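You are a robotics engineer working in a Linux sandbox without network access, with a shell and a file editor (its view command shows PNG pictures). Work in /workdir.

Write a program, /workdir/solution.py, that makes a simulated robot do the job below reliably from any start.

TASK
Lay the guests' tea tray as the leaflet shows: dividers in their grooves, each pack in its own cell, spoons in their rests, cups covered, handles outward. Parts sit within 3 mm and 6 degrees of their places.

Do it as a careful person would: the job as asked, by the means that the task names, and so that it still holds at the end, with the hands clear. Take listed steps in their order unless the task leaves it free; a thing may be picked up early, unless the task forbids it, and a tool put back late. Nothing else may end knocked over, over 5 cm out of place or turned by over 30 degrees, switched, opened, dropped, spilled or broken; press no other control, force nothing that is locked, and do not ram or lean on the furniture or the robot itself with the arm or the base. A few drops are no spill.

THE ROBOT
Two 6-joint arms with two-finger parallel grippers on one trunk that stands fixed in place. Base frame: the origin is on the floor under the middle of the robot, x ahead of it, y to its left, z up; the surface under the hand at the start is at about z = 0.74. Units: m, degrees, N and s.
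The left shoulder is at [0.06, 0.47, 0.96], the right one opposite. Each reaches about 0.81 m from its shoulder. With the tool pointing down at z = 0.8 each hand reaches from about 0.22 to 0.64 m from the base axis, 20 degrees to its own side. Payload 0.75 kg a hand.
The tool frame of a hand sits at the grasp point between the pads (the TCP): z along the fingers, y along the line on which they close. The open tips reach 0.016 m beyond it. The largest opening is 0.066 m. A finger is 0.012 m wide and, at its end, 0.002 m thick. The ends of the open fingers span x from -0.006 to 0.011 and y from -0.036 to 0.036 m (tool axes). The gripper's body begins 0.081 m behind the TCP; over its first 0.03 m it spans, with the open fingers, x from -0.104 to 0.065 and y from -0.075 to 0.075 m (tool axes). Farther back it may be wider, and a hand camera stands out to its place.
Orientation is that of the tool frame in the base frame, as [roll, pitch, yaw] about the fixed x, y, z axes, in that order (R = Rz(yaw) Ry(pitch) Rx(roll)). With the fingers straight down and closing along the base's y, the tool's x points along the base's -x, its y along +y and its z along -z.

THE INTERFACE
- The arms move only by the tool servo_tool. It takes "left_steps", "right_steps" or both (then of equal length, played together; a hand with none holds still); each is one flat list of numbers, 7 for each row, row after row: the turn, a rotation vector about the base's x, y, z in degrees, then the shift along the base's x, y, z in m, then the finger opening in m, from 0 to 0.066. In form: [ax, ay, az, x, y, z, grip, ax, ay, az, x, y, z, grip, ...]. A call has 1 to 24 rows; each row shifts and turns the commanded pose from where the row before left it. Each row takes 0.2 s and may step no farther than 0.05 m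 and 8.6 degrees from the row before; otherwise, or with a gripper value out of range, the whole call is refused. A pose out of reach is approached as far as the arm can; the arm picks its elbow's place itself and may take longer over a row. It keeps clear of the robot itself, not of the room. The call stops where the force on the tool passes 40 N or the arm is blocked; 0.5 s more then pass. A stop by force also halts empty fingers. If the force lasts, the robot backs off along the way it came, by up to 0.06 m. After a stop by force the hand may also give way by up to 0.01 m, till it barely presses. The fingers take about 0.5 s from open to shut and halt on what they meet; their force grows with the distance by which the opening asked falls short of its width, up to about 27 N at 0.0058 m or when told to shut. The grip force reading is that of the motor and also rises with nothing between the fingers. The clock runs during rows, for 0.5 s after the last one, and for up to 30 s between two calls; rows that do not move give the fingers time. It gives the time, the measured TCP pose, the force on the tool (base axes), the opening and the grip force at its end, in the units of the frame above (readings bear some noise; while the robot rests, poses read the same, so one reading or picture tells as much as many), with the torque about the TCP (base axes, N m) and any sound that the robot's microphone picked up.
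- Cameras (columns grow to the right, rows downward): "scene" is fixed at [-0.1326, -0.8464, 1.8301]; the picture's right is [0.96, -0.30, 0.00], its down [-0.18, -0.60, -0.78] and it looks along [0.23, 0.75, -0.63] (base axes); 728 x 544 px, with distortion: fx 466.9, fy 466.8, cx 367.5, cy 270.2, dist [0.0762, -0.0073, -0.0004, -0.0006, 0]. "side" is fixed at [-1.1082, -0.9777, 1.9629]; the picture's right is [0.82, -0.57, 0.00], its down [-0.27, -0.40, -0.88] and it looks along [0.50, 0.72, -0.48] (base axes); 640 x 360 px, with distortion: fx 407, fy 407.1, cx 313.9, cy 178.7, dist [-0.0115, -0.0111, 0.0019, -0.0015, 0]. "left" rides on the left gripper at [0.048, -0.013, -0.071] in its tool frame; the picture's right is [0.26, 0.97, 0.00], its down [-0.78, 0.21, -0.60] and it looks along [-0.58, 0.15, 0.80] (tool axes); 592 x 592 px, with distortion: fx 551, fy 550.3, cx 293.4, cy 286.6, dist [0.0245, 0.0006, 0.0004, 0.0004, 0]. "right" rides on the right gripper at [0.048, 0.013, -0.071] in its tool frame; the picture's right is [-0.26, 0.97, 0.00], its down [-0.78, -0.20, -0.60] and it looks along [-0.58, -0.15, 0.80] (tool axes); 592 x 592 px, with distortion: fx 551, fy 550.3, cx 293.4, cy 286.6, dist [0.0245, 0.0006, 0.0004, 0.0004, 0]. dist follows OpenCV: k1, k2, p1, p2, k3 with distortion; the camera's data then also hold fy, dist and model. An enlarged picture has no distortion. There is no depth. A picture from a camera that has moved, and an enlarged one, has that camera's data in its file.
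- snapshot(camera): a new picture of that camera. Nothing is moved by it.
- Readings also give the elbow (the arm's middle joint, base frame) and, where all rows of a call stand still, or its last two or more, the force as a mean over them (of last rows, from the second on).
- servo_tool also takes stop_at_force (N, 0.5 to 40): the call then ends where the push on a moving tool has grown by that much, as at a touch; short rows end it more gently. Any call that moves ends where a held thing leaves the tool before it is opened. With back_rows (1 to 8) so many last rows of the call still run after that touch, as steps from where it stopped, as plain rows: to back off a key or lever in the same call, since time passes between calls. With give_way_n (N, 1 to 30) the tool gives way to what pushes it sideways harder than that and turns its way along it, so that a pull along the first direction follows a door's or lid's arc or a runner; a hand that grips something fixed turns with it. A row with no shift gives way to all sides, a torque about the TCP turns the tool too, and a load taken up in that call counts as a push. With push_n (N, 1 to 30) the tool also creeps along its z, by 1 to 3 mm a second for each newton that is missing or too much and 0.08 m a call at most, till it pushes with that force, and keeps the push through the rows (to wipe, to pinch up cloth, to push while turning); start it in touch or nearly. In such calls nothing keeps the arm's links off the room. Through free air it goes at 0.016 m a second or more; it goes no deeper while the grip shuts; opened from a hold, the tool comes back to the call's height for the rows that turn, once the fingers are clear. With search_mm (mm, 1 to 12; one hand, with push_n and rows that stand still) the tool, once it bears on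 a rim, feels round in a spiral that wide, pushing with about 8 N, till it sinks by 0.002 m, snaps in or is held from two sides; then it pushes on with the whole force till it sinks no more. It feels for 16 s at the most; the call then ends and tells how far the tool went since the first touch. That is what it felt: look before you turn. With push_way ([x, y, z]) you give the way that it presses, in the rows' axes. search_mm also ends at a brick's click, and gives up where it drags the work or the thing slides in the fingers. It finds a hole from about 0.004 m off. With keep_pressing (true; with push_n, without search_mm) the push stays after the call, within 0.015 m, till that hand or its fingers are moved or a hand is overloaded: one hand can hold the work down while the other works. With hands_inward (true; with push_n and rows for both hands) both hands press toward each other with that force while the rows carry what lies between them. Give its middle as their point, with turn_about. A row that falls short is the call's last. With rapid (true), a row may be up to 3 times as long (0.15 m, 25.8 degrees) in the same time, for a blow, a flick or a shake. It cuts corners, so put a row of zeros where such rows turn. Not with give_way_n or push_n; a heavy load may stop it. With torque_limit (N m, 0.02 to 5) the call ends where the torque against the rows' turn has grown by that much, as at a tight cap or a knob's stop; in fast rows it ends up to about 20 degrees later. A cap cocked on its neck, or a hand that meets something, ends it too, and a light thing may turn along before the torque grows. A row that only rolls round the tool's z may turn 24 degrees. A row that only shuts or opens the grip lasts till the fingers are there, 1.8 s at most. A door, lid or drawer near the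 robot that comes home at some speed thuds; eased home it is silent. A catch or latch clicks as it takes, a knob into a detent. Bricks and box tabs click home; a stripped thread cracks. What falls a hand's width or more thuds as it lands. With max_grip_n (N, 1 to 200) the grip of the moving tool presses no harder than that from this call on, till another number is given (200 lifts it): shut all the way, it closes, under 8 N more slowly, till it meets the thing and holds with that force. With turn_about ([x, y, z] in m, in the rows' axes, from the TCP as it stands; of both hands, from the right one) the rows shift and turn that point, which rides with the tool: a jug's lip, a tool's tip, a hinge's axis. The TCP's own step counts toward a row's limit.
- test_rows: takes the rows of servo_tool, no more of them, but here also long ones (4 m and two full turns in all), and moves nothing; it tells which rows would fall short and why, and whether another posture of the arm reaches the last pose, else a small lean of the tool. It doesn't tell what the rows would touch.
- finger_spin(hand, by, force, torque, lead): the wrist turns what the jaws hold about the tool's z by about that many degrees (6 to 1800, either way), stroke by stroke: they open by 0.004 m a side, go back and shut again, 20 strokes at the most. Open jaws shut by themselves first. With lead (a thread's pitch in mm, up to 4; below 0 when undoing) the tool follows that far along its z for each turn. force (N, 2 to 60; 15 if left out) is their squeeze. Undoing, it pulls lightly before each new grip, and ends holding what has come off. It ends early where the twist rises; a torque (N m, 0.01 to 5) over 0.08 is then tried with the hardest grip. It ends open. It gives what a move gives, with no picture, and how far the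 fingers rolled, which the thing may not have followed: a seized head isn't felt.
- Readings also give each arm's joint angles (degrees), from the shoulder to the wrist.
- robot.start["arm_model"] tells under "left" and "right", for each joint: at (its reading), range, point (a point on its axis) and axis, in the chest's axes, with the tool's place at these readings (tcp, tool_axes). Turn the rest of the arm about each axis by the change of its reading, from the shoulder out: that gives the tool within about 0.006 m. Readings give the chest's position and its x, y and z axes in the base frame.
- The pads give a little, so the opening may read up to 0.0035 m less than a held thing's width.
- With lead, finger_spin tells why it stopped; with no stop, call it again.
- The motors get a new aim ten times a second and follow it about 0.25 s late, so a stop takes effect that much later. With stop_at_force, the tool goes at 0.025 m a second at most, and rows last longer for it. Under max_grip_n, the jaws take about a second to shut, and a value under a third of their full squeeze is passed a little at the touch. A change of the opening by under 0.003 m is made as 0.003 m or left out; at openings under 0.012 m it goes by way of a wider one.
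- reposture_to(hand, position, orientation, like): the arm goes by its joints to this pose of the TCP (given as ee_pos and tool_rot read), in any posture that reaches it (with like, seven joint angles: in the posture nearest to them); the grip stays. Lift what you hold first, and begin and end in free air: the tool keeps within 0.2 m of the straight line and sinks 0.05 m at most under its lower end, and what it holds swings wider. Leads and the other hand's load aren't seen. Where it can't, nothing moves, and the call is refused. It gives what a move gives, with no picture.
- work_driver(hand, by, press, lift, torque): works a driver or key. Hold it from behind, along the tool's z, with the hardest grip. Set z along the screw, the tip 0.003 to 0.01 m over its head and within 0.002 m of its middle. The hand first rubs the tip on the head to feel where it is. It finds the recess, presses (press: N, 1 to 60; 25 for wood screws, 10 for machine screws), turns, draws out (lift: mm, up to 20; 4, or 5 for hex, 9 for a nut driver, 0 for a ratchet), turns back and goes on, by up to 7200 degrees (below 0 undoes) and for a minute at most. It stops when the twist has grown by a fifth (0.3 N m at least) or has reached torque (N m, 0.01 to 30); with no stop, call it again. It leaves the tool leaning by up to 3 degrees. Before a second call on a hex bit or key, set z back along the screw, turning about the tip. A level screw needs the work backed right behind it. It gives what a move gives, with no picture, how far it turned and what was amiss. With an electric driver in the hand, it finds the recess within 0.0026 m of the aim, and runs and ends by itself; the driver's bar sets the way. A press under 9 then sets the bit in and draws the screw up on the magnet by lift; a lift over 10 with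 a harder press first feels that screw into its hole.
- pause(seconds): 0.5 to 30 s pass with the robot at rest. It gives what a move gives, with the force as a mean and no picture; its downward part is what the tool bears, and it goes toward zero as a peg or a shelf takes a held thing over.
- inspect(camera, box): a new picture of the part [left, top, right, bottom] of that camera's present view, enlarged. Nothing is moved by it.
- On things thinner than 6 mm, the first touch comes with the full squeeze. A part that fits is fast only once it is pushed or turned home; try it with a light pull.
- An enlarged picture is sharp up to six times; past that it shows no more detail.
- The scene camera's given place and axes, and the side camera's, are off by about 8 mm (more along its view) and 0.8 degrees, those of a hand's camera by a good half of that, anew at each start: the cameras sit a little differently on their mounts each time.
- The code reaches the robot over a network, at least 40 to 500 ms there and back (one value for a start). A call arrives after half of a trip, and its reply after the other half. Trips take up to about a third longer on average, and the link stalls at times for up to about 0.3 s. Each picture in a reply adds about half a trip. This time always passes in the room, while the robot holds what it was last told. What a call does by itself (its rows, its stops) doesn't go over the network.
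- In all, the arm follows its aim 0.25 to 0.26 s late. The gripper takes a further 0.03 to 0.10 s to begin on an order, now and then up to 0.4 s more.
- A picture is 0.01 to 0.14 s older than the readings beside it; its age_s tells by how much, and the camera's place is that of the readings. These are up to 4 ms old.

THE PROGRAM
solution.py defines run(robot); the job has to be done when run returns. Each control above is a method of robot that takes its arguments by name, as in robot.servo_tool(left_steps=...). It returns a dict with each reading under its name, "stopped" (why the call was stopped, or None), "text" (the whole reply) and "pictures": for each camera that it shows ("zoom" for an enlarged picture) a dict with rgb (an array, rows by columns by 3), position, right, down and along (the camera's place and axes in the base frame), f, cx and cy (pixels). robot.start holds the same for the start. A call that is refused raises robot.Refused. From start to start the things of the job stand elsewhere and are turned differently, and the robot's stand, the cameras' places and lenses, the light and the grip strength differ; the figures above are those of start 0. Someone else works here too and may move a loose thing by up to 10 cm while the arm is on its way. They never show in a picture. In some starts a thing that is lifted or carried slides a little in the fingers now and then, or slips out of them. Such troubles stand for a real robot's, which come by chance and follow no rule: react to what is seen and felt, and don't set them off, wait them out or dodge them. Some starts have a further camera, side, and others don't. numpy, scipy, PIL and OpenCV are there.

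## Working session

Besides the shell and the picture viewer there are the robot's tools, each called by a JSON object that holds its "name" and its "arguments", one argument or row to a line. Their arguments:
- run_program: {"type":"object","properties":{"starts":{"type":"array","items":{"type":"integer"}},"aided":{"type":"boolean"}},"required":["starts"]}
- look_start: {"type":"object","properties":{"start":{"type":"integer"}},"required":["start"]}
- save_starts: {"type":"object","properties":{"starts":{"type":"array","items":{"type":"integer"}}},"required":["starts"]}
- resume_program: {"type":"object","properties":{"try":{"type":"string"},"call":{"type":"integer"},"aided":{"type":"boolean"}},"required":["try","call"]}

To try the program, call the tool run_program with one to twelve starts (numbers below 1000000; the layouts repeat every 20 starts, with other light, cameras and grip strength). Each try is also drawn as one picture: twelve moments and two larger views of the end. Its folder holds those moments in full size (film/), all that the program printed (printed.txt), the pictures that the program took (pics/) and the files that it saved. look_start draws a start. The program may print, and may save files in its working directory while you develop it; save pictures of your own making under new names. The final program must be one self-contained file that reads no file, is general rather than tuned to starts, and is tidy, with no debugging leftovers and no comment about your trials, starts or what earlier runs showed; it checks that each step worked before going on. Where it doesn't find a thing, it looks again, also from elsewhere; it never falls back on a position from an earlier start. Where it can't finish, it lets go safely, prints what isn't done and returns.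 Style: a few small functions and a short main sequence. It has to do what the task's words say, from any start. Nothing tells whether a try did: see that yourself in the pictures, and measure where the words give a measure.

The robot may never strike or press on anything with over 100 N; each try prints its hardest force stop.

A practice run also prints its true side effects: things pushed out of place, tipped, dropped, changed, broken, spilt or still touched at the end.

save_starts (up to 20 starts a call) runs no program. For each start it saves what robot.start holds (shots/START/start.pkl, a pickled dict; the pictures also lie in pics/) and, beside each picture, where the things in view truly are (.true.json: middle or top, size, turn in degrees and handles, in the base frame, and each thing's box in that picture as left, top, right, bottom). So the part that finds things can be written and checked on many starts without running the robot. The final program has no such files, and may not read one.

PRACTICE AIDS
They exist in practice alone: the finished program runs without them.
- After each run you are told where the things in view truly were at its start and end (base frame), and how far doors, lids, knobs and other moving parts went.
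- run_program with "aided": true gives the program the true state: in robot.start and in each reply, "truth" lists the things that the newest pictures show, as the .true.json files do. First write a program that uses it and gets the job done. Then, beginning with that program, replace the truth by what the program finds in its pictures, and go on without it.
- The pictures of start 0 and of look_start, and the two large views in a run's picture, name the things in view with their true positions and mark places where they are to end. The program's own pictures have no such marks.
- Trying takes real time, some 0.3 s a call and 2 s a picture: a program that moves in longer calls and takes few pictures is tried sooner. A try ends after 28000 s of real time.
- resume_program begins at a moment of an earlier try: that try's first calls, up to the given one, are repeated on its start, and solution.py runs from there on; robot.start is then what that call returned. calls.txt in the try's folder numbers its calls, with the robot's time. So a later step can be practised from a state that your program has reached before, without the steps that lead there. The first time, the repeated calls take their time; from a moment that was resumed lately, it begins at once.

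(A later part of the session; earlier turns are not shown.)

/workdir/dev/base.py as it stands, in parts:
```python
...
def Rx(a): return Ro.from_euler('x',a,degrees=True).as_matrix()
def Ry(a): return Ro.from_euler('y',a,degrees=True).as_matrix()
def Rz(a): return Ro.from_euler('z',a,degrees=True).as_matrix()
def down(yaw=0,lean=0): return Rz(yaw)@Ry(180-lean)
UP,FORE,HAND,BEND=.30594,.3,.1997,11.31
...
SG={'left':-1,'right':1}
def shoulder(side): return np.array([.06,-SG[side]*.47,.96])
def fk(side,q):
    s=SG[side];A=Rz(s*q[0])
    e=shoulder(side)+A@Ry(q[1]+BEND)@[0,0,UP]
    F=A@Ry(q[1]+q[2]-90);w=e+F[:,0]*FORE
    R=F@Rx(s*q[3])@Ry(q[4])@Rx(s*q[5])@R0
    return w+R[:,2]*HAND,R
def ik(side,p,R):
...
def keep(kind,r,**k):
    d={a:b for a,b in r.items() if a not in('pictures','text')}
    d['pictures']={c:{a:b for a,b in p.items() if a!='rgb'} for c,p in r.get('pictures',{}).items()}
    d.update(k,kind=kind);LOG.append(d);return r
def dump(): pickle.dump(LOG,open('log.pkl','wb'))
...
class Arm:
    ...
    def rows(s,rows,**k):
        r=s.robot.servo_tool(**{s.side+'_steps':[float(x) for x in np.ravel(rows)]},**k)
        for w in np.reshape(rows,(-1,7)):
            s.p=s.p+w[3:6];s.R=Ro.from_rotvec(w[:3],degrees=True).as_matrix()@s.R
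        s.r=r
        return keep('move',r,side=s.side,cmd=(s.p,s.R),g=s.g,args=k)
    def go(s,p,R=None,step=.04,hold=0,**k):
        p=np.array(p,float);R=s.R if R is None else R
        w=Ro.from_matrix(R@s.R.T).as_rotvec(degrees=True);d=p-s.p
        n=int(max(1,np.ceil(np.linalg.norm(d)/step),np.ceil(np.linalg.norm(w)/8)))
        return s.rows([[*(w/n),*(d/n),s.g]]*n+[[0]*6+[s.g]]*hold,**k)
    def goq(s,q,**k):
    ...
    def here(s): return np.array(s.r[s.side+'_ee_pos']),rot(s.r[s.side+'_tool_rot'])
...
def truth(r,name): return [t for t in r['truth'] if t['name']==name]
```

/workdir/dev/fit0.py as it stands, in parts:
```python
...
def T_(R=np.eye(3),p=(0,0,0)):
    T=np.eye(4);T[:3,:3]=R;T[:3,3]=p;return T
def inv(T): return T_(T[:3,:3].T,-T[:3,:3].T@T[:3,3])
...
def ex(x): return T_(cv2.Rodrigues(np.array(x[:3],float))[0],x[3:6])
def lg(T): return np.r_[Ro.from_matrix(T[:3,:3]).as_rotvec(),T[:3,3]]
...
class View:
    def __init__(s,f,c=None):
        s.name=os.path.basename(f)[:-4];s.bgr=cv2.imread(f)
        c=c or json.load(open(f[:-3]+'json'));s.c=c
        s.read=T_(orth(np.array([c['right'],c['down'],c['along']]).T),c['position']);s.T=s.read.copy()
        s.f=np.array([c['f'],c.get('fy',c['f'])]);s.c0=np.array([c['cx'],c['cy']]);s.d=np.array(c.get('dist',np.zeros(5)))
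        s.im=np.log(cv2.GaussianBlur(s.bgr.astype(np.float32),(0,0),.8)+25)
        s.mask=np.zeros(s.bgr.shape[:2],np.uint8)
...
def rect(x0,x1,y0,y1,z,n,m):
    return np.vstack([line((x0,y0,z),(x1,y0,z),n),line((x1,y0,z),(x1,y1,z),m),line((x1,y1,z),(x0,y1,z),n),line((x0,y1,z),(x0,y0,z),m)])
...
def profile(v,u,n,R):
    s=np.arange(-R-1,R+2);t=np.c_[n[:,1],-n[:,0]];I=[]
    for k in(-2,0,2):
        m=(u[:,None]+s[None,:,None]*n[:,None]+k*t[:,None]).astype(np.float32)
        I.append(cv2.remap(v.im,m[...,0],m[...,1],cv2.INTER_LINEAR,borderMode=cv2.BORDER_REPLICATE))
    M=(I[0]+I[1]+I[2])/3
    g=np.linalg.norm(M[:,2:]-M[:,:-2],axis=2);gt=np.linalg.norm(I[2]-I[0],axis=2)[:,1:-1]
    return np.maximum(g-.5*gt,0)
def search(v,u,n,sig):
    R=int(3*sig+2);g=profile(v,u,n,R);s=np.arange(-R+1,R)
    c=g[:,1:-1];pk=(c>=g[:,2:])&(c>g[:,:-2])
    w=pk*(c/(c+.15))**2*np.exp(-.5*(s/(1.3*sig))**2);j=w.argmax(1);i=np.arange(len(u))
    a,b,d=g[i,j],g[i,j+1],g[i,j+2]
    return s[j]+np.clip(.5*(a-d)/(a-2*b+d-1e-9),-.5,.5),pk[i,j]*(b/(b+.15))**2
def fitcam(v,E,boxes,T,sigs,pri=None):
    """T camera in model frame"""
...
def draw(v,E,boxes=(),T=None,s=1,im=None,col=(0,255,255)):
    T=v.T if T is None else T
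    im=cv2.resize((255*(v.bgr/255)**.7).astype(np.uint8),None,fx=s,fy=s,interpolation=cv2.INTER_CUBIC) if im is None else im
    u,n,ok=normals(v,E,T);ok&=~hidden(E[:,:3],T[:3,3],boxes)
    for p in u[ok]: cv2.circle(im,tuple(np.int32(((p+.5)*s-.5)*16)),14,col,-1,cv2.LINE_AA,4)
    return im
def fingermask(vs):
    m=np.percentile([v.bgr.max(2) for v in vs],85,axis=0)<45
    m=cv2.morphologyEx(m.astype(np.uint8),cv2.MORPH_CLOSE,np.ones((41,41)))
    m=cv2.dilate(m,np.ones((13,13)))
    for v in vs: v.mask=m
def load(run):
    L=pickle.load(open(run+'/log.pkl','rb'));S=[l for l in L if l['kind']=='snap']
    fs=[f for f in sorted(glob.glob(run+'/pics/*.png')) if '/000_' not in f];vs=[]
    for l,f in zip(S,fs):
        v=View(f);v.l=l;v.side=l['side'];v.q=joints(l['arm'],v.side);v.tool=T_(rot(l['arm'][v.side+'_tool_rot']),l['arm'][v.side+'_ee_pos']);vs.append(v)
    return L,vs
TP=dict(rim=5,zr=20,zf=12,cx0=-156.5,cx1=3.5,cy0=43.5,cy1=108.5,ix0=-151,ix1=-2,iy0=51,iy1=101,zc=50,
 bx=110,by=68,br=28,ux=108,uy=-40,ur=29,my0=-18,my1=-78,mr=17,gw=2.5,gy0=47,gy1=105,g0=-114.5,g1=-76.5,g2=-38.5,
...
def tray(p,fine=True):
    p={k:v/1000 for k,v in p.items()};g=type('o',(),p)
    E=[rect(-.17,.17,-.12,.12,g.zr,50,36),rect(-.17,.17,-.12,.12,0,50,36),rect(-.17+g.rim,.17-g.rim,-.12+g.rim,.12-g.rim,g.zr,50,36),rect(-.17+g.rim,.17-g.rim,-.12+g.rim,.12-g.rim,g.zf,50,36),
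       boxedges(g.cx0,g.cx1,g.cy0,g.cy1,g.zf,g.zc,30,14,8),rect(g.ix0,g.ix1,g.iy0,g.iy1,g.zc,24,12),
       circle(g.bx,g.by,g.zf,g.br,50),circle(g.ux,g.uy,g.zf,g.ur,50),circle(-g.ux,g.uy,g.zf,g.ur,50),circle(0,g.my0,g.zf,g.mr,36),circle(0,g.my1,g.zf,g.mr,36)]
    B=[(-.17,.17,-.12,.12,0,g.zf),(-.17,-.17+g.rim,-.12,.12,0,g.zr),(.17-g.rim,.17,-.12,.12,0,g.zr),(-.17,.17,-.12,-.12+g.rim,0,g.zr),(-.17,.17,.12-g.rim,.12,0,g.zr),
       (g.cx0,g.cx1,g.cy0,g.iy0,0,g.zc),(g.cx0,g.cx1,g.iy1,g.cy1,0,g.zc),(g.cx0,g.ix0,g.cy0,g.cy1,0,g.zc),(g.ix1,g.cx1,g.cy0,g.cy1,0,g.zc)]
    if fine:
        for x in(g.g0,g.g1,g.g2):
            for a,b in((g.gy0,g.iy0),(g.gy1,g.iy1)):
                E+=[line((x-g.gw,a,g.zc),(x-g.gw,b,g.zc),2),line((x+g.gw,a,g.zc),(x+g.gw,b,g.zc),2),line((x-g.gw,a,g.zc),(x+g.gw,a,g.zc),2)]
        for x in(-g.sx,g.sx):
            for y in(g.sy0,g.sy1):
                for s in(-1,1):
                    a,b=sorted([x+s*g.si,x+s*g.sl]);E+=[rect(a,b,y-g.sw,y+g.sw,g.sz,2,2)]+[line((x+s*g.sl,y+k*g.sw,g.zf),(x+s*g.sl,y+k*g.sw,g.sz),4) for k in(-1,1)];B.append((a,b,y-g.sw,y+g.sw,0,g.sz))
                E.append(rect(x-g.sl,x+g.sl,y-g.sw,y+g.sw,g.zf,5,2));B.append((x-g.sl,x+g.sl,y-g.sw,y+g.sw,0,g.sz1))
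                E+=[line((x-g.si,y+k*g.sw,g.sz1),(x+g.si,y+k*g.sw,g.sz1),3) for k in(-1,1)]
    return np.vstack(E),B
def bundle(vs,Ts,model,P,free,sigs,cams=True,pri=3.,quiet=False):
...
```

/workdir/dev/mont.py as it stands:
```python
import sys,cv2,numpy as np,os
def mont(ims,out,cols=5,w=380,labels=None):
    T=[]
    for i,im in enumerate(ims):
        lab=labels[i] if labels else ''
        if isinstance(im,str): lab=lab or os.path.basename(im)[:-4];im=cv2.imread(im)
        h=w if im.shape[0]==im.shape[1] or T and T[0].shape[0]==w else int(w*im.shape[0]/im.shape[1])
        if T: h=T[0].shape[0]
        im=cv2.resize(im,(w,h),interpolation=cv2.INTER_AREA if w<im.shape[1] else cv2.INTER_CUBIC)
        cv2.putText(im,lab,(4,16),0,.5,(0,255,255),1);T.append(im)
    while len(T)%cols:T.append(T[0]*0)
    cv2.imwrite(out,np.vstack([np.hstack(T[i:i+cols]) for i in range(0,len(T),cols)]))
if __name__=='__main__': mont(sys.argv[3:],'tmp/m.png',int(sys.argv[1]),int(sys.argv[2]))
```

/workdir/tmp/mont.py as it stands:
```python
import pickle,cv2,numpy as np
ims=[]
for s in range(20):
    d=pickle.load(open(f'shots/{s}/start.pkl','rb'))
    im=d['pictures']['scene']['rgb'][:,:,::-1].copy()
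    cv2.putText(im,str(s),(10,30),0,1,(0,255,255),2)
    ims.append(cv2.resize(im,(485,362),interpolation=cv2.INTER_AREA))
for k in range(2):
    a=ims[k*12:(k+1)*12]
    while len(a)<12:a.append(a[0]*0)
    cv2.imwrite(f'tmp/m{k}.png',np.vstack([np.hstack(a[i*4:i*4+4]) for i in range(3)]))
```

View /workdir/tmp/m.png

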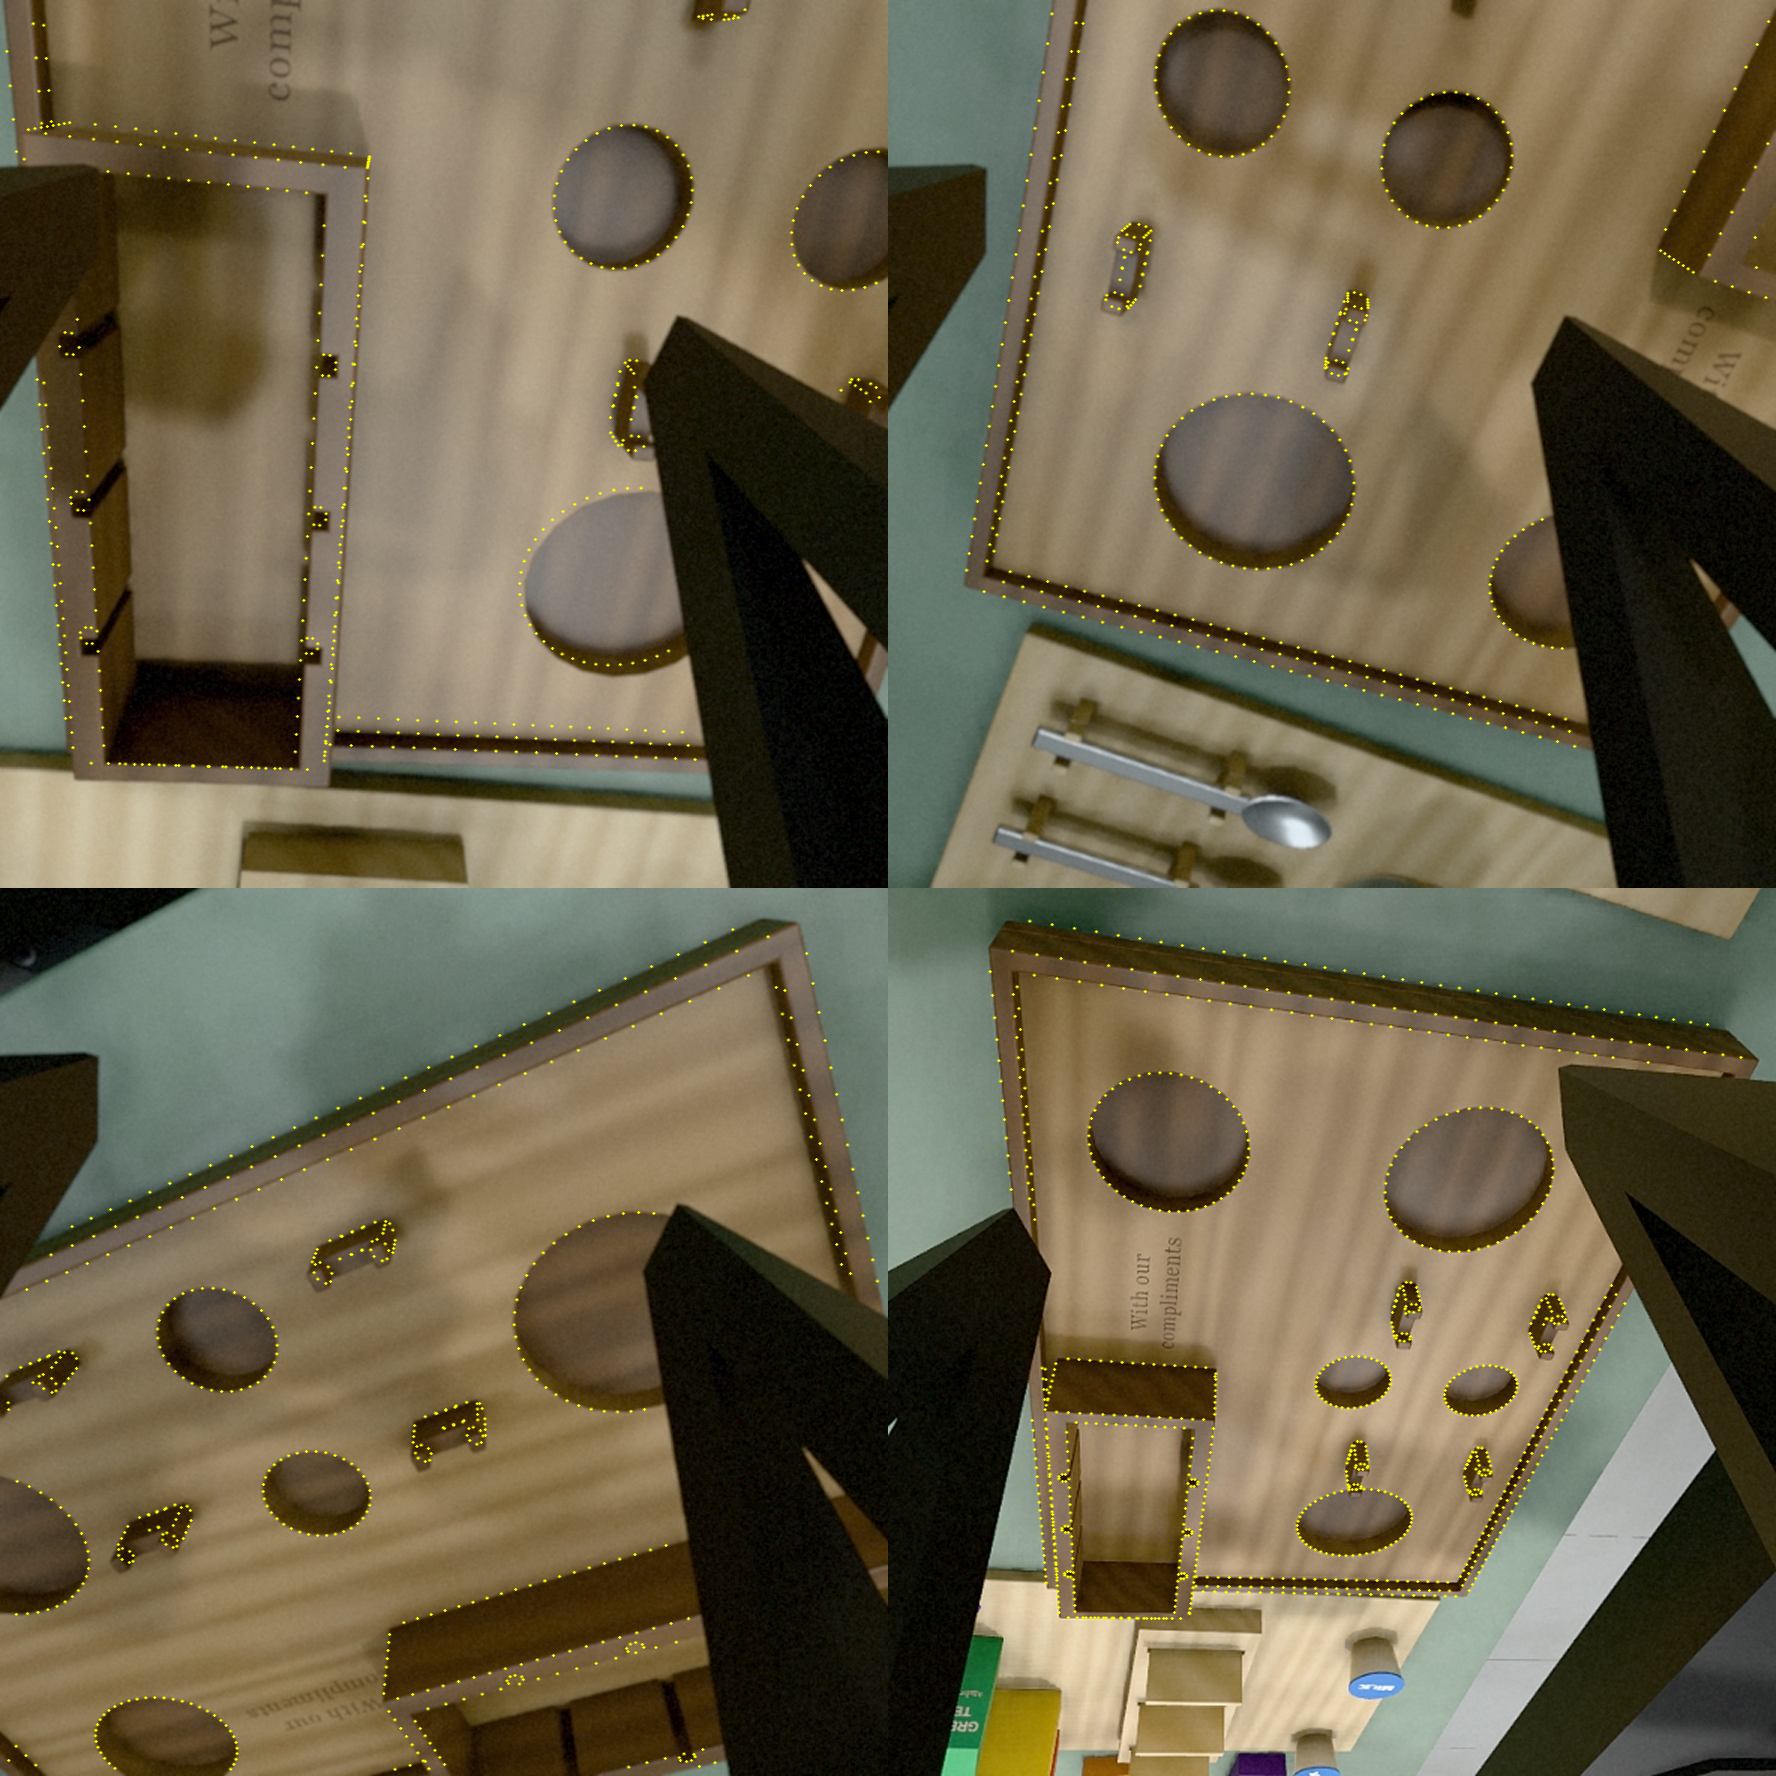

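```bash
cd /workdir; python3 - <<'E'
s=open('dev/fit0.py').read()
s=s.replace("s.im=np.log(cv2.GaussianBlur(s.bgr.astype(np.float32),(0,0),.8)+25)","s.im=cv2.GaussianBlur(s.bgr.astype(np.float32),(0,0),.7)")
s=s.replace("    return np.maximum(g-.5*gt,0)\n","    return g,np.maximum(g-.5*gt,0)/(M[:,1:-1].mean(2)+25)\n")
s=s.replace("g=profile(v,u,n,R);","g,h=profile(v,u,n,R);")
s=s.replace("    w=pk*(c/(c+.15))**2*np.exp","    h=h[:,1:-1];h=pk*(h/(h+.15))**2;w=h*np.exp")
s=s.replace("pk[i,j]*(b/(b+.15))**2","h[i,j]")
s=s.replace("rect(-.17,.17,-.12,.12,0,50,36)","rect(-.17,.17,-.12,.12,g.zb,50,36)").replace("TP=dict(","TP=dict(zb=0,")
open('dev/fit0.py','w').write(s)
E
cat > dev/f2.py <<'E'
from fit0 import *
L,vs=load('runs/004_start6')
for s in SG: fingermask([v for v in vs if v.side==s])
use=vs[:24]+vs[-8:];P,Ts=pickle.load(open('tmp/tray6.pkl','rb'))
P=dict(P,zb=3,ix0=-150.5,cx0=-156.5,sz=36,sz1=31);rng=np.random.default_rng(0)
E,B=tray(P,False)
for v in use:
    best=(None,0);T0=Ts[v.name]
    for k in range(12):
        x=np.r_[rng.normal(0,.02,3),rng.normal(0,.002,3)]*(k>0);C=T_(p=(0,0,.2))
        T,sc=fitcam(v,E,B,T0@C@ex(x)@inv(C),[8,6,5,4,3,2,1.5])
        if sc>best[1]: best=(T,sc)
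    Ts[v.name]=best[0]
free='zb rim zr zf cx0 cx1 cy0 cy1 ix0 ix1 iy0 iy1 bx by br ux uy ur my0 my1 mr'.split()
P=bundle(use,Ts,lambda p:tray(p,False),P,free,[4,4,3,3,2,2,1.5,1.5,1,1])
f2='gw gy0 gy1 g0 g1 g2 sx sy0 sy1 sl si sw sz sz1'.split()
P=bundle(use,Ts,tray,P,f2,[3,3,2,2],cams=False,quiet=True)
P=bundle(use,Ts,tray,P,free+f2,[2,1.5,1.5,1,1,1,1])
pickle.dump((P,Ts),open('tmp/tray6b.pkl','wb'))
E,B=tray(P)
mont([draw(v,E,B,Ts[v.name],1.5) for v in (use[16],use[24])],'tmp/m.png',2,700)
E
time python3 dev/f2.py
```

```text
score 0.548 zb=1.92(0.25) rim=5.85(0.03) zr=26.19(0.07) zf=20.12(0.06) cx0=-156.18(0.11) cx1=3.76(0.05) cy0=43.17(0.05) cy1=109.09(0.07) ix0=-150.42(0.11) ix1=-1.90(0.07) iy0=50.95(0.06) iy1=101.26(0.07) bx=110.21(0.05) by=68.04(0.05) br=27.07(0.03) ux=108.18(0.03) uy=-40.23(0.04) ur=31.10(0.02) my0=-18.17(0.04) my1=-78.28(0.04) mr=16.99(0.02)
score 0.526 zb=1.70(0.25) rim=5.87(0.03) zr=26.12(0.06) zf=20.06(0.05) cx0=-156.13(0.10) cx1=3.76(0.05) cy0=43.13(0.04) cy1=109.05(0.07) ix0=-150.36(0.10) ix1=-1.90(0.07) iy0=50.87(0.06) iy1=101.20(0.07) bx=110.22(0.05) by=68.03(0.05) br=27.08(0.03) ux=108.19(0.03) uy=-40.24(0.04) ur=31.10(0.02) my0=-18.19(0.04) my1=-78.29(0.04) mr=16.99(0.02) gw=2.60(0.04) gy0=46.87(0.07) gy1=105.20(0.09) g0=-114.25(0.09) g1=-76.23(0.08) g2=-38.14(0.07) sx=50.10(0.03) sy0=-29.17(0.04) sy1=-90.33(0.04) sl=10.22(0.03) si=6.56(0.06) sw=2.89(0.02) sz=38.11(0.08) sz1=32.19(0.13)
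real	0m19.398s
user	0m20.400s
sys	0m0.290s
```

View /workdir/tmp/m.png

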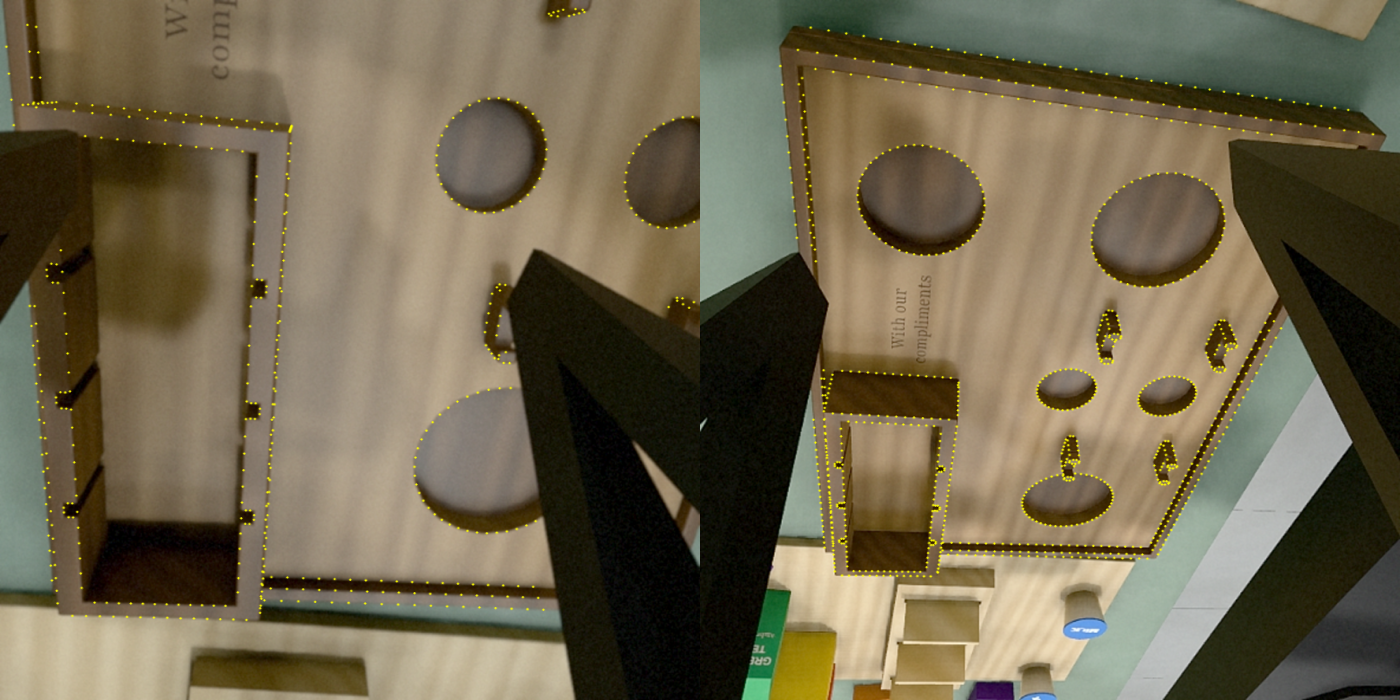

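```bash
cd /workdir
cat >> dev/fit0.py <<'E'
TP=dict(zb=0,rim=6,zr=26,zf=20,cx0=-156,cx1=4,cy0=43,cy1=109,ix0=-150,ix1=-2,iy0=51,iy1=101,zc=50,
 bx=110,by=68,br=27,ux=108,uy=-40,ur=31,my0=-18,my1=-78,mr=17,gw=2.5,gy0=47,gy1=105,g0=-114,g1=-76,g2=-38,
 sx=50,sy0=-29,sy1=-90,sl=10.2,si=6.3,sw=3,sz=38,sz1=32)
def frames(side,q):
    s=SG[side];A=Rz(s*q[0]);S=shoulder(side)
    e=S+A@Ry(q[1]+BEND)@[0,0,UP];F=A@Ry(q[1]+q[2]-90);w=e+F[:,0]*FORE
    G=F@Rx(s*q[3]);H=G@Ry(q[4])
    return np.array([S,S,e,w,w,w]),np.array([[0,0,s],A[:,1],A[:,1],s*F[:,0],G[:,1],s*H[:,0]])
E
cat > dev/f3.py <<'E'
from fit0 import *
from scipy.optimize import least_squares
L,vs=load('runs/004_start6')
for s in SG: fingermask([v for v in vs if v.side==s])
use=vs[:24]+vs[-8:];P,Ts=pickle.load(open('tmp/tray6b.pkl','rb'))
E,B=tray(TP)
for v in use: Ts[v.name],v.sc=fitcam(v,E,B,Ts[v.name],[2,1.5,1.5,1,1,1])
pickle.dump(Ts,open('tmp/cams6.pkl','wb'))
W=T_(Rz(-90),(.378,.139,.74))
for i,l in enumerate(L):
    if l['kind']=='snap':
        m=L[i-1];l['qc']=ik(m['side'],*m['cmd'])
for v in use:
    e=lg(inv(v.tool)@W@Ts[v.name]@inv(v.read)@v.tool)
    k=lg(inv(v.tool)@T_(*fk(v.side,v.q)[::-1]))
    print(v.name,round(v.sc,2),np.degrees(e[:3]).round(1),(e[3:]*1000).round(1),'cmd-q',(v.l['qc']-v.q).round(2),'fk',(k[3:]*1000).round(1))
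V=vs[:24]
def res(x,mode):
    out=[]
    for v in V:
        q=ik(v.side,v.tool[:3,3],v.tool[:3,:3])
        Pn,Ax=frames(v.side,q);tip=v.tool[:3,3];com=tip-.12*v.tool[:3,2]
        tq=np.cross(com-Pn,[0,0,-1]);tq=(tq*Ax).sum(1)
        dq=x[:6]+(mode>0)*x[18:24]*tq*5+(mode>1)*x[24:30]*np.sign(v.l['qc']-q)
        p,R=fk(v.side,q+dq);C=T_(R,p)@inv(v.tool)@v.read@ex(x[6:12]*[.01745,.01745,.01745,.001,.001,.001])
        Wx=W@ex(np.r_[x[12:15]*.01745,x[15:18]*.001])
        D=T_(p=(0,0,.2));e=lg(inv(C@D)@Wx@Ts[v.name]@D);out+=[*(np.degrees(e[:3])*3),*(e[3:]*1000)]
    return np.r_[out,x[:6]*.1,x[6:9],x[9:12]*.1,x[12:15]*[20,20,2],x[15:18]*[2,2,20],x[18:]*.1]
for mode in(0,1,2):
    r=least_squares(res,np.zeros(30),args=(mode,),loss='soft_l1');e=r.fun[:6*len(V)].reshape(-1,6)
    print(mode,'rms',np.sqrt((e**2).mean(0))/[3,3,3,1,1,1]);print(r.x.reshape(-1,6).round(2))
E
time python3 dev/f3.py
```

```text
003_left 0.44 [2.6 0.6 4.7] [ 0.8  3.2 -0.1] cmd-q [-0.44  0.75 -0.03  0.49  0.13 -0.3 ] fk [-0.3 -0.1 -0. ]
006_left 0.5 [ 2.3 -0.6  4.3] [-1.8  1.5 -0.8] cmd-q [ 0.36 -1.03  0.48 -0.54 -0.53  0.04] fk [-0.6 -0.4 -0.1]
008_left 0.46 [ 2.  -1.4  4.4] [-4.2  2.2 -1.1] cmd-q [ 0.59  0.54 -0.33 -0.97 -0.44  0.45] fk [-0.5  0.5 -0.5]
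011_left 0.49 [ 1.3 -2.   4.5] [-4.9  3.5 -0.7] cmd-q [ 0.21 -1.35 -0.2  -1.11 -0.41  0.59] fk [-0.2  0.3  0.4]
014_left 0.48 [-0.9 -1.7  4.3] [-4.7  7.2 -0.3] cmd-q [ 0.18 -0.92  1.69 -1.13 -2.66  0.63] fk [-0.1  0.   0.4]
016_left 0.47 [-0.1 -1.9  3.8] [-6.2  5.8 -0.5] cmd-q [ 0.51 -1.01  1.06 -1.08 -2.01  1.68] fk [-0.   0.5  0.1]
019_left 0.51 [-0.4 -1.6  3.6] [-4.3  6.1 -1. ] cmd-q [ 0.67 -0.77  0.87 -0.91 -1.93  1.09] fk [-0.4  0.5 -0.4]
021_left 0.47 [-0.5 -1.3  3.6] [-3.4  6.  -0.5] cmd-q [ 0.88 -0.66  1.43 -0.82 -2.73  1.54] fk [-0.4  0.8 -0.1]
024_left 0.45 [-1.2 -1.   3.8] [-3.7  7.5 -0.6] cmd-q [ 0.79 -0.38  1.11 -0.01 -2.35  0.42] fk [-0.2  0.7 -0.1]
026_left 0.49 [-1.2 -1.2  3.9] [-3.8  6.7 -0.2] cmd-q [ 0.96 -0.    0.53 -0.58 -2.19  0.46] fk [0.5 0.1 0.1]
030_left 0.44 [ 2.1 -0.7  4. ] [-1.9  0.3 -0.5] cmd-q [ 0.69  1.01 -0.12 -0.8  -0.3   1.28] fk [-0.8 -0.1  0.1]
033_left 0.47 [ 2.  -1.   4.1] [-1.9  0.9 -0.2] cmd-q [ 0.24 -0.2   0.39 -0.79 -0.32  0.42] fk [-0.2 -0.  -0.4]
037_left 0.48 [0.9 2.2 4.1] [ 2.9  6.6 -1.2] cmd-q [-0.36  0.41 -0.3   1.22 -0.57 -0.88] fk [ 0.  -0.4  0.2]
040_left 0.49 [1.  2.3 4.2] [ 2.8  5.1 -2.4] cmd-q [-0.34  0.6  -0.81  1.37 -0.31 -0.65] fk [ 0.2 -0.5  0.4]
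042_left 0.46 [0.4 2.3 4.2] [ 1.4  6.8 -1.5] cmd-q [-0.4   0.4  -0.37  1.65 -1.05 -0.68] fk [ 0.6  0.1 -0.1]
044_left 0.43 [-0.   2.1  4. ] [ 0.8  6.2 -1.6] cmd-q [-0.32 -0.41  0.82  1.72 -1.97 -0.86] fk [0.5 0.3 0.8]
047_left 0.43 [0.7 2.2 3.9] [ 0.7  6.2 -1.5] cmd-q [-0.79 -1.3   0.71  1.84 -1.17 -1.93] fk [-0.1 -0.1  0.4]
049_left 0.43 [-0.1  1.9  3.6] [ 1.   6.4 -2.1] cmd-q [-0.23 -0.73  0.54  2.12 -2.15 -2.02] fk [ 0.5 -0.   0.4]
052_left 0.45 [-0.7  1.6  3.8] [-0.   8.7 -0.8] cmd-q [-0.47 -1.26  1.06  1.02 -1.78 -0.97] fk [0.4 0.4 0.5]
054_left 0.52 [-0.5  2.1  4.2] [ 1.1  9.6 -0.3] cmd-q [-0.41  0.    0.11  1.04 -1.34 -0.9 ] fk [ 0.4  0.  -0. ]
056_left 0.49 [-0.9  2.1  4.5] [ 0.4  8.6 -1.1] cmd-q [-0.2  -0.72  1.28  1.12 -2.02 -0.24] fk [0.6 0.3 0. ]
059_left 0.5 [0.8 2.4 4.6] [ 1.1  6.1 -2.1] cmd-q [-0.3  -0.35  0.35  0.98 -0.7  -0.61] fk [ 0.5 -0.1  0.5]
061_left 0.48 [2.4 0.9 5.1] [ 0.7  4.  -1.6] cmd-q [-0.2  -0.46 -0.76  0.53  0.55 -0.43] fk [-0.1 -0.3  0.2]
064_left 0.44 [1.2 2.  4.1] [ 0.9  5.  -1.8] cmd-q [-0.51 -1.42  0.62  1.41 -0.61 -1.01] fk [0.3 0.1 0.5]
138_right 0.55 [-0.6  0.1  1.8] [ 0.4  1.6 -2.4] cmd-q [ 0.49 -1.01  1.98 -0.78 -2.98  0.54] fk [-0.2  0.2  0.2]
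141_right 0.55 [-0.3  0.1  2. ] [ 1.3  2.  -2.8] cmd-q [ 0.58 -3.41  3.16 -1.57 -3.2   0.84] fk [-0.4 -0.4  0.5]
143_right 0.55 [-0.1  0.1  1.8] [ 1.1  1.4 -3. ] cmd-q [ 0.47 -0.55  1.71 -0.94 -1.96  0.65] fk [ 0.1 -0.3  0.1]
145_right 0.57 [-0.2  0.1  1.7] [ 1.1  1.5 -2.5] cmd-q [ 0.18 -2.03  2.19 -1.1  -2.45  0.23] fk [ 0.1 -0.2 -0.1]
147_right 0.57 [ 0.3 -0.1  1.7] [ 0.   0.8 -2.8] cmd-q [ 0.73 -1.74  0.96 -1.29 -1.17  1.01] fk [-0.5 -0.  -0.2]
150_right 0.56 [ 0.4 -0.   1.9] [-0.9  0.9 -4. ] cmd-q [ 0.3   0.21 -0.19 -1.22 -0.33  0.48] fk [-0.4  0.2  0.4]
152_right 0.58 [ 0.7 -0.7  1.9] [-2.3  1.3 -2.4] cmd-q [ 0.43  0.95 -1.64 -0.6   0.5   0.59] fk [-0.   0.2  0.5]
154_right 0.56 [ 0.8 -0.5  1.8] [-2.7  0.5 -3.4] cmd-q [ 0.55 -0.77 -0.05 -0.66  0.09  0.68] fk [-0.1  0.4 -0.2]
0 rms [0.1111 0.0831 0.0828 0.3989 0.3953 0.4494]
[[-0.22 -0.34  0.43  1.73 -1.13 -5.47]
 [ 0.18 -0.14 -0.1   6.41  2.82  1.6 ]
 [ 0.02  0.12 -0.51  0.41  0.54  0.  ]
 [ 0.    0.    0.    0.    0.    0.  ]
 [ 0.    0.    0.    0.    0.    0.  ]]
1 rms [0.1014 0.085  0.07   0.3583 0.4236 0.4334]
[[-0.23 -0.6   0.33  1.76 -1.04 -5.44]
 [ 0.22 -0.15 -0.11  6.37  2.34  2.16]
 [ 0.02  0.12 -0.48  0.28  0.37  0.  ]
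 [ 0.    0.06  0.08  1.17  0.69  0.  ]
 [ 0.    0.    0.    0.    0.    0.  ]]
2 rms [0.0902 0.0819 0.082  0.3023 0.4324 0.4242]
[[-0.28 -0.71  0.54  1.81 -0.95 -5.41]
 [ 0.21 -0.17 -0.11  6.44  2.19  2.34]
 [ 0.01  0.07 -0.41  0.29  0.37  0.  ]
 [-0.    0.1  -0.07  1.23  0.94  0.  ]
 [ 0.02  0.01  0.05  0.02  0.1   0.  ]]
real	0m12.783s
user	0m12.576s
sys	0m0.347s
```

```bash
cd /workdir
cat > dev/e2.py <<'E'
def run(robot):
    A={s:Arm(robot,s) for s in SG};keep('start',robot.start);L,R=A['left'],A['right']
    tray=np.array(truth(robot.start,'tea tray')[0]['centre'])
    L.go([.3,.4,1.05],down())
    for yaw in (0,90,45):
        for g in (.066,0.):
            R.g=g
            R.go([.40,-.1,1.0],down(yaw),hold=3)
            c=robot.start['pictures']['scene'];d=np.array([.4,-.1,1.1])-c['position'];u=np.array([d@c['right'],d@c['down']])/(d@c['along'])*c['f']+[c['cx'],c['cy']]
            h=.17*c['f']/(d@c['along'])
            keep('zoom',robot.inspect(camera='scene',box=[int(u[0]-h),int(u[1]-h),int(u[0]+h),int(u[1]+h)]),arm={a:b for a,b in R.r.items() if a not in('pictures','text','truth')})
    R.g=.066;R.go([.3,-.4,1.05],down())
    L.go([.45,.1,.9],down())
    def rd(): return ik('left',*L.here())
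    q=ik('left',L.p,L.R);q0=q.copy()
    for sg,n in((1,9),(-1,18),(1,14)):
        for i in range(n):
            q=q+sg*.2;L.goq(q);print('step',round(q[0]-q0[0],2),(rd()-q0).round(2),L.r['left_ft_force'])
    for k in range(3):
      for amp in (1.5,-1.5):
        L.goq(q0+amp*3);L.goq(q0);print('back',(rd()-q0).round(2))
        if k==0: L.rows([[0]*6+[.066]]*8);print('wait',(rd()-q0).round(2))
        Q=[q0]+[q0+amp*(-1)**i*(1-i/6) for i in range(6) for _ in range(k+1)]+[q0]
        P=[fk('left',x) for x in Q]
        L.rows([[*Ro.from_matrix(b[1]@a[1].T).as_rotvec(degrees=True),*(b[0]-a[0]),L.g] for a,b in zip(P,P[1:])]);print('dither',k,(rd()-q0).round(2))
    dump()
E
cat dev/base.py dev/e2.py > solution.py
```

```text
(no output)
```

{"name": "run_program", "arguments": {
  "starts": [5],
  "aided": true
}}

```text
start 5: the program crashed; ended at 80 s after 60 calls; force stops 0; side effects: none; picture: runs/005_start5/film.png
truly, at the start (base frame, m): tea tray middle [0.52, 0.106, 0.765], turned -10.0 degrees; divider middle [0.513, 0.479, 0.772], turned -93.0 degrees; divider middle [0.51, 0.405, 0.772], turned -93.0 degrees; divider middle [0.506, 0.33, 0.772], turned -93.0 degrees; green tea pack middle [0.613, 0.368, 0.781], turned -93.0 degrees; breakfast tea pack middle [0.619, 0.496, 0.781], turned -93.0 degrees; coffee pack middle [0.61, 0.304, 0.781], turned -93.0 degrees; sugar pack middle [0.616, 0.432, 0.781], turned -93.0 degrees; tea cup middle [0.647, -0.115, 0.78], turned -52.0 degrees; cup cover middle [0.481, -0.297, 0.762], turned -13.0 degrees; milk portion middle [0.33, 0.443, 0.756], turned 128.0 degrees; coffee spoon middle [0.427, -0.142, 0.761], turned -93.0 degrees; tea cup middle [0.612, -0.352, 0.781], turned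 -62.0 degrees; cup cover middle [0.378, -0.355, 0.761], turned 76.0 degrees; milk portion middle [0.364, 0.359, 0.762], turned -152.0 degrees; coffee spoon middle [0.424, -0.197, 0.761], turned -93.0 degrees
truly, at the end (base frame, m): tea tray middle [0.52, 0.106, 0.765], turned -10.0 degrees; divider middle [0.51, 0.405, 0.772], turned -93.0 degrees; divider middle [0.506, 0.33, 0.772], turned -93.0 degrees; green tea pack middle [0.613, 0.368, 0.781], turned -93.0 degrees; breakfast tea pack middle [0.619, 0.496, 0.781], turned -93.0 degrees; coffee pack middle [0.61, 0.304, 0.781], turned -93.0 degrees; sugar pack middle [0.616, 0.432, 0.781], turned -93.0 degrees; tea cup middle [0.647, -0.115, 0.78], turned -52.0 degrees; cup cover middle [0.481, -0.297, 0.762], turned -13.0 degrees; milk portion middle [0.33, 0.443, 0.756], turned 128.0 degrees; coffee spoon middle [0.427, -0.142, 0.761], turned -93.0 degrees; tea cup middle [0.612, -0.352, 0.781], turned -62.0 degrees; cup cover middle [0.378, -0.355, 0.761], turned 76.0 degrees; milk portion middle [0.364, 0.359, 0.762], turned -152.0 degrees; coffee spoon middle [0.424, -0.197, 0.761], turned -93.0 degrees; sealed water bottle middle [0.533, -0.172, 0.819], turned -13.0 degrees
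p -0.2 [-0.13  0.9   0.98  0.32 -0.52 -0.09] [2.1, -0.9, -1.6]
step -0.4 [-0.36  0.53  1.    0.05 -0.89 -0.17] [2.2, -2.0, -1.5]
step -0.6 [-0.54  0.34  0.81 -0.14 -1.16 -0.72] [1.7, -1.8, -2.5]
step -0.8 [-0.72  0.18  0.48 -0.4  -1.38 -0.85] [3.6, -3.4, -0.8]
step -1.0 [-0.8  -0.11  0.3  -0.65 -1.78 -0.89] [4.3, -3.7, -0.9]
step -1.2 [-1.09 -0.2  -0.03 -0.92 -1.66 -1.04] [2.2, -2.1, -1.3]
step -1.4 [-1.29 -0.58 -0.02 -1.16 -2.15 -1.21] [4.1, -4.5, -1.1]
step -1.6 [-1.44 -0.63 -0.58 -1.41 -2.12 -1.34] [-1.1, 0.9, -1.9]
step -1.8 [-1.81 -0.87 -0.71 -1.43 -2.26 -1.62] [4.4, -5.2, 0.1]
step -1.6 [-1.81 -0.96 -0.46 -1.43 -2.56 -1.62] [3.2, -2.8, -0.8]
step -1.4 [-1.55 -0.94 -0.43 -1.39 -2.24 -1.36] [0.8, -2.1, -0.8]
step -1.2 [-1.24 -0.96 -0.13 -1.35 -2.17 -1.15] [2.8, -2.6, 0.2]
step -1.0 [-1.17 -0.97 -0.02 -1.08 -1.96 -1.12] [2.6, -1.8, 0.4]
step -0.8 [-0.99 -1.02  0.57 -0.83 -1.92 -0.96] [-1.2, 0.4, -1.4]
step -0.6 [-0.86 -0.97  0.48 -0.48 -1.52 -0.99] [3.2, -2.0, 0.6]
step -0.4 [-0.6  -1.02  0.6  -0.29 -1.22 -0.76] [-0.5, 0.7, 0.2]
step -0.2 [-0.46 -1.03  1.05 -0.03 -1.23 -0.26] [1.1, -0.8, 1.3]
step 0.0 [-0.08 -0.8   0.99  0.02 -0.89  0.12] [-1.2, 1.0, 0.6]
step 0.2 [ 0.14 -0.77  1.43  0.08 -0.87  0.33] [-0.7, 0.4, 1.2]
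step 0.4 [ 0.34 -0.49  1.68  0.35 -0.69  0.47] [1.0, -0.4, 1.0]
step 0.6 [ 0.55 -0.21  1.74  0.49 -0.47  0.66] [-0.9, 2.5, 0.6]
step 0.8 [ 0.52  0.01  1.86  0.84 -0.17  0.57] [0.0, 0.2, 1.0]
step 1.0 [0.96 0.13 2.13 0.99 0.01 0.97] [-1.6, 1.2, -0.2]
back [-0.22  0.75  1.66  0.24 -0.29  0.21]
wait [-0.1   0.63  1.69  0.1  -0.48  0.27]
Traceback (most recent call last):
  File "solution.py", line 93, in run
    L.rows([[*Ro.from_matrix(b[1]@a[1].T).as_rotvec(degrees=True),*(b[0]-a[0]),L.g] for a,b in zip(P,P[1:])]);print('dither',k,(rd()-q0).round(2))
    ~~~~~~^^^^^^^^^^^^^^^^^^^^^^^^^^^^^^^^^^^^^^^^^^^^^^^^^^^^^^^^^^^^^^^^^^^^^^^^^^^^^^^^^^^^^^^^^^^^^^^^^^^
  File "solution.py", line 42, in rows
    r=s.robot.servo_tool(**{s.side+'_steps':[float(x) for x in np.ravel(rows)]},**k)
Refused: row 2 steps farther than a row can; nothing moved
```

```bash
cd /workdir; python3 dev/mont.py 3 560 $(ls runs/005*/pics/*zoom.png)
```

```text
(no output)
```

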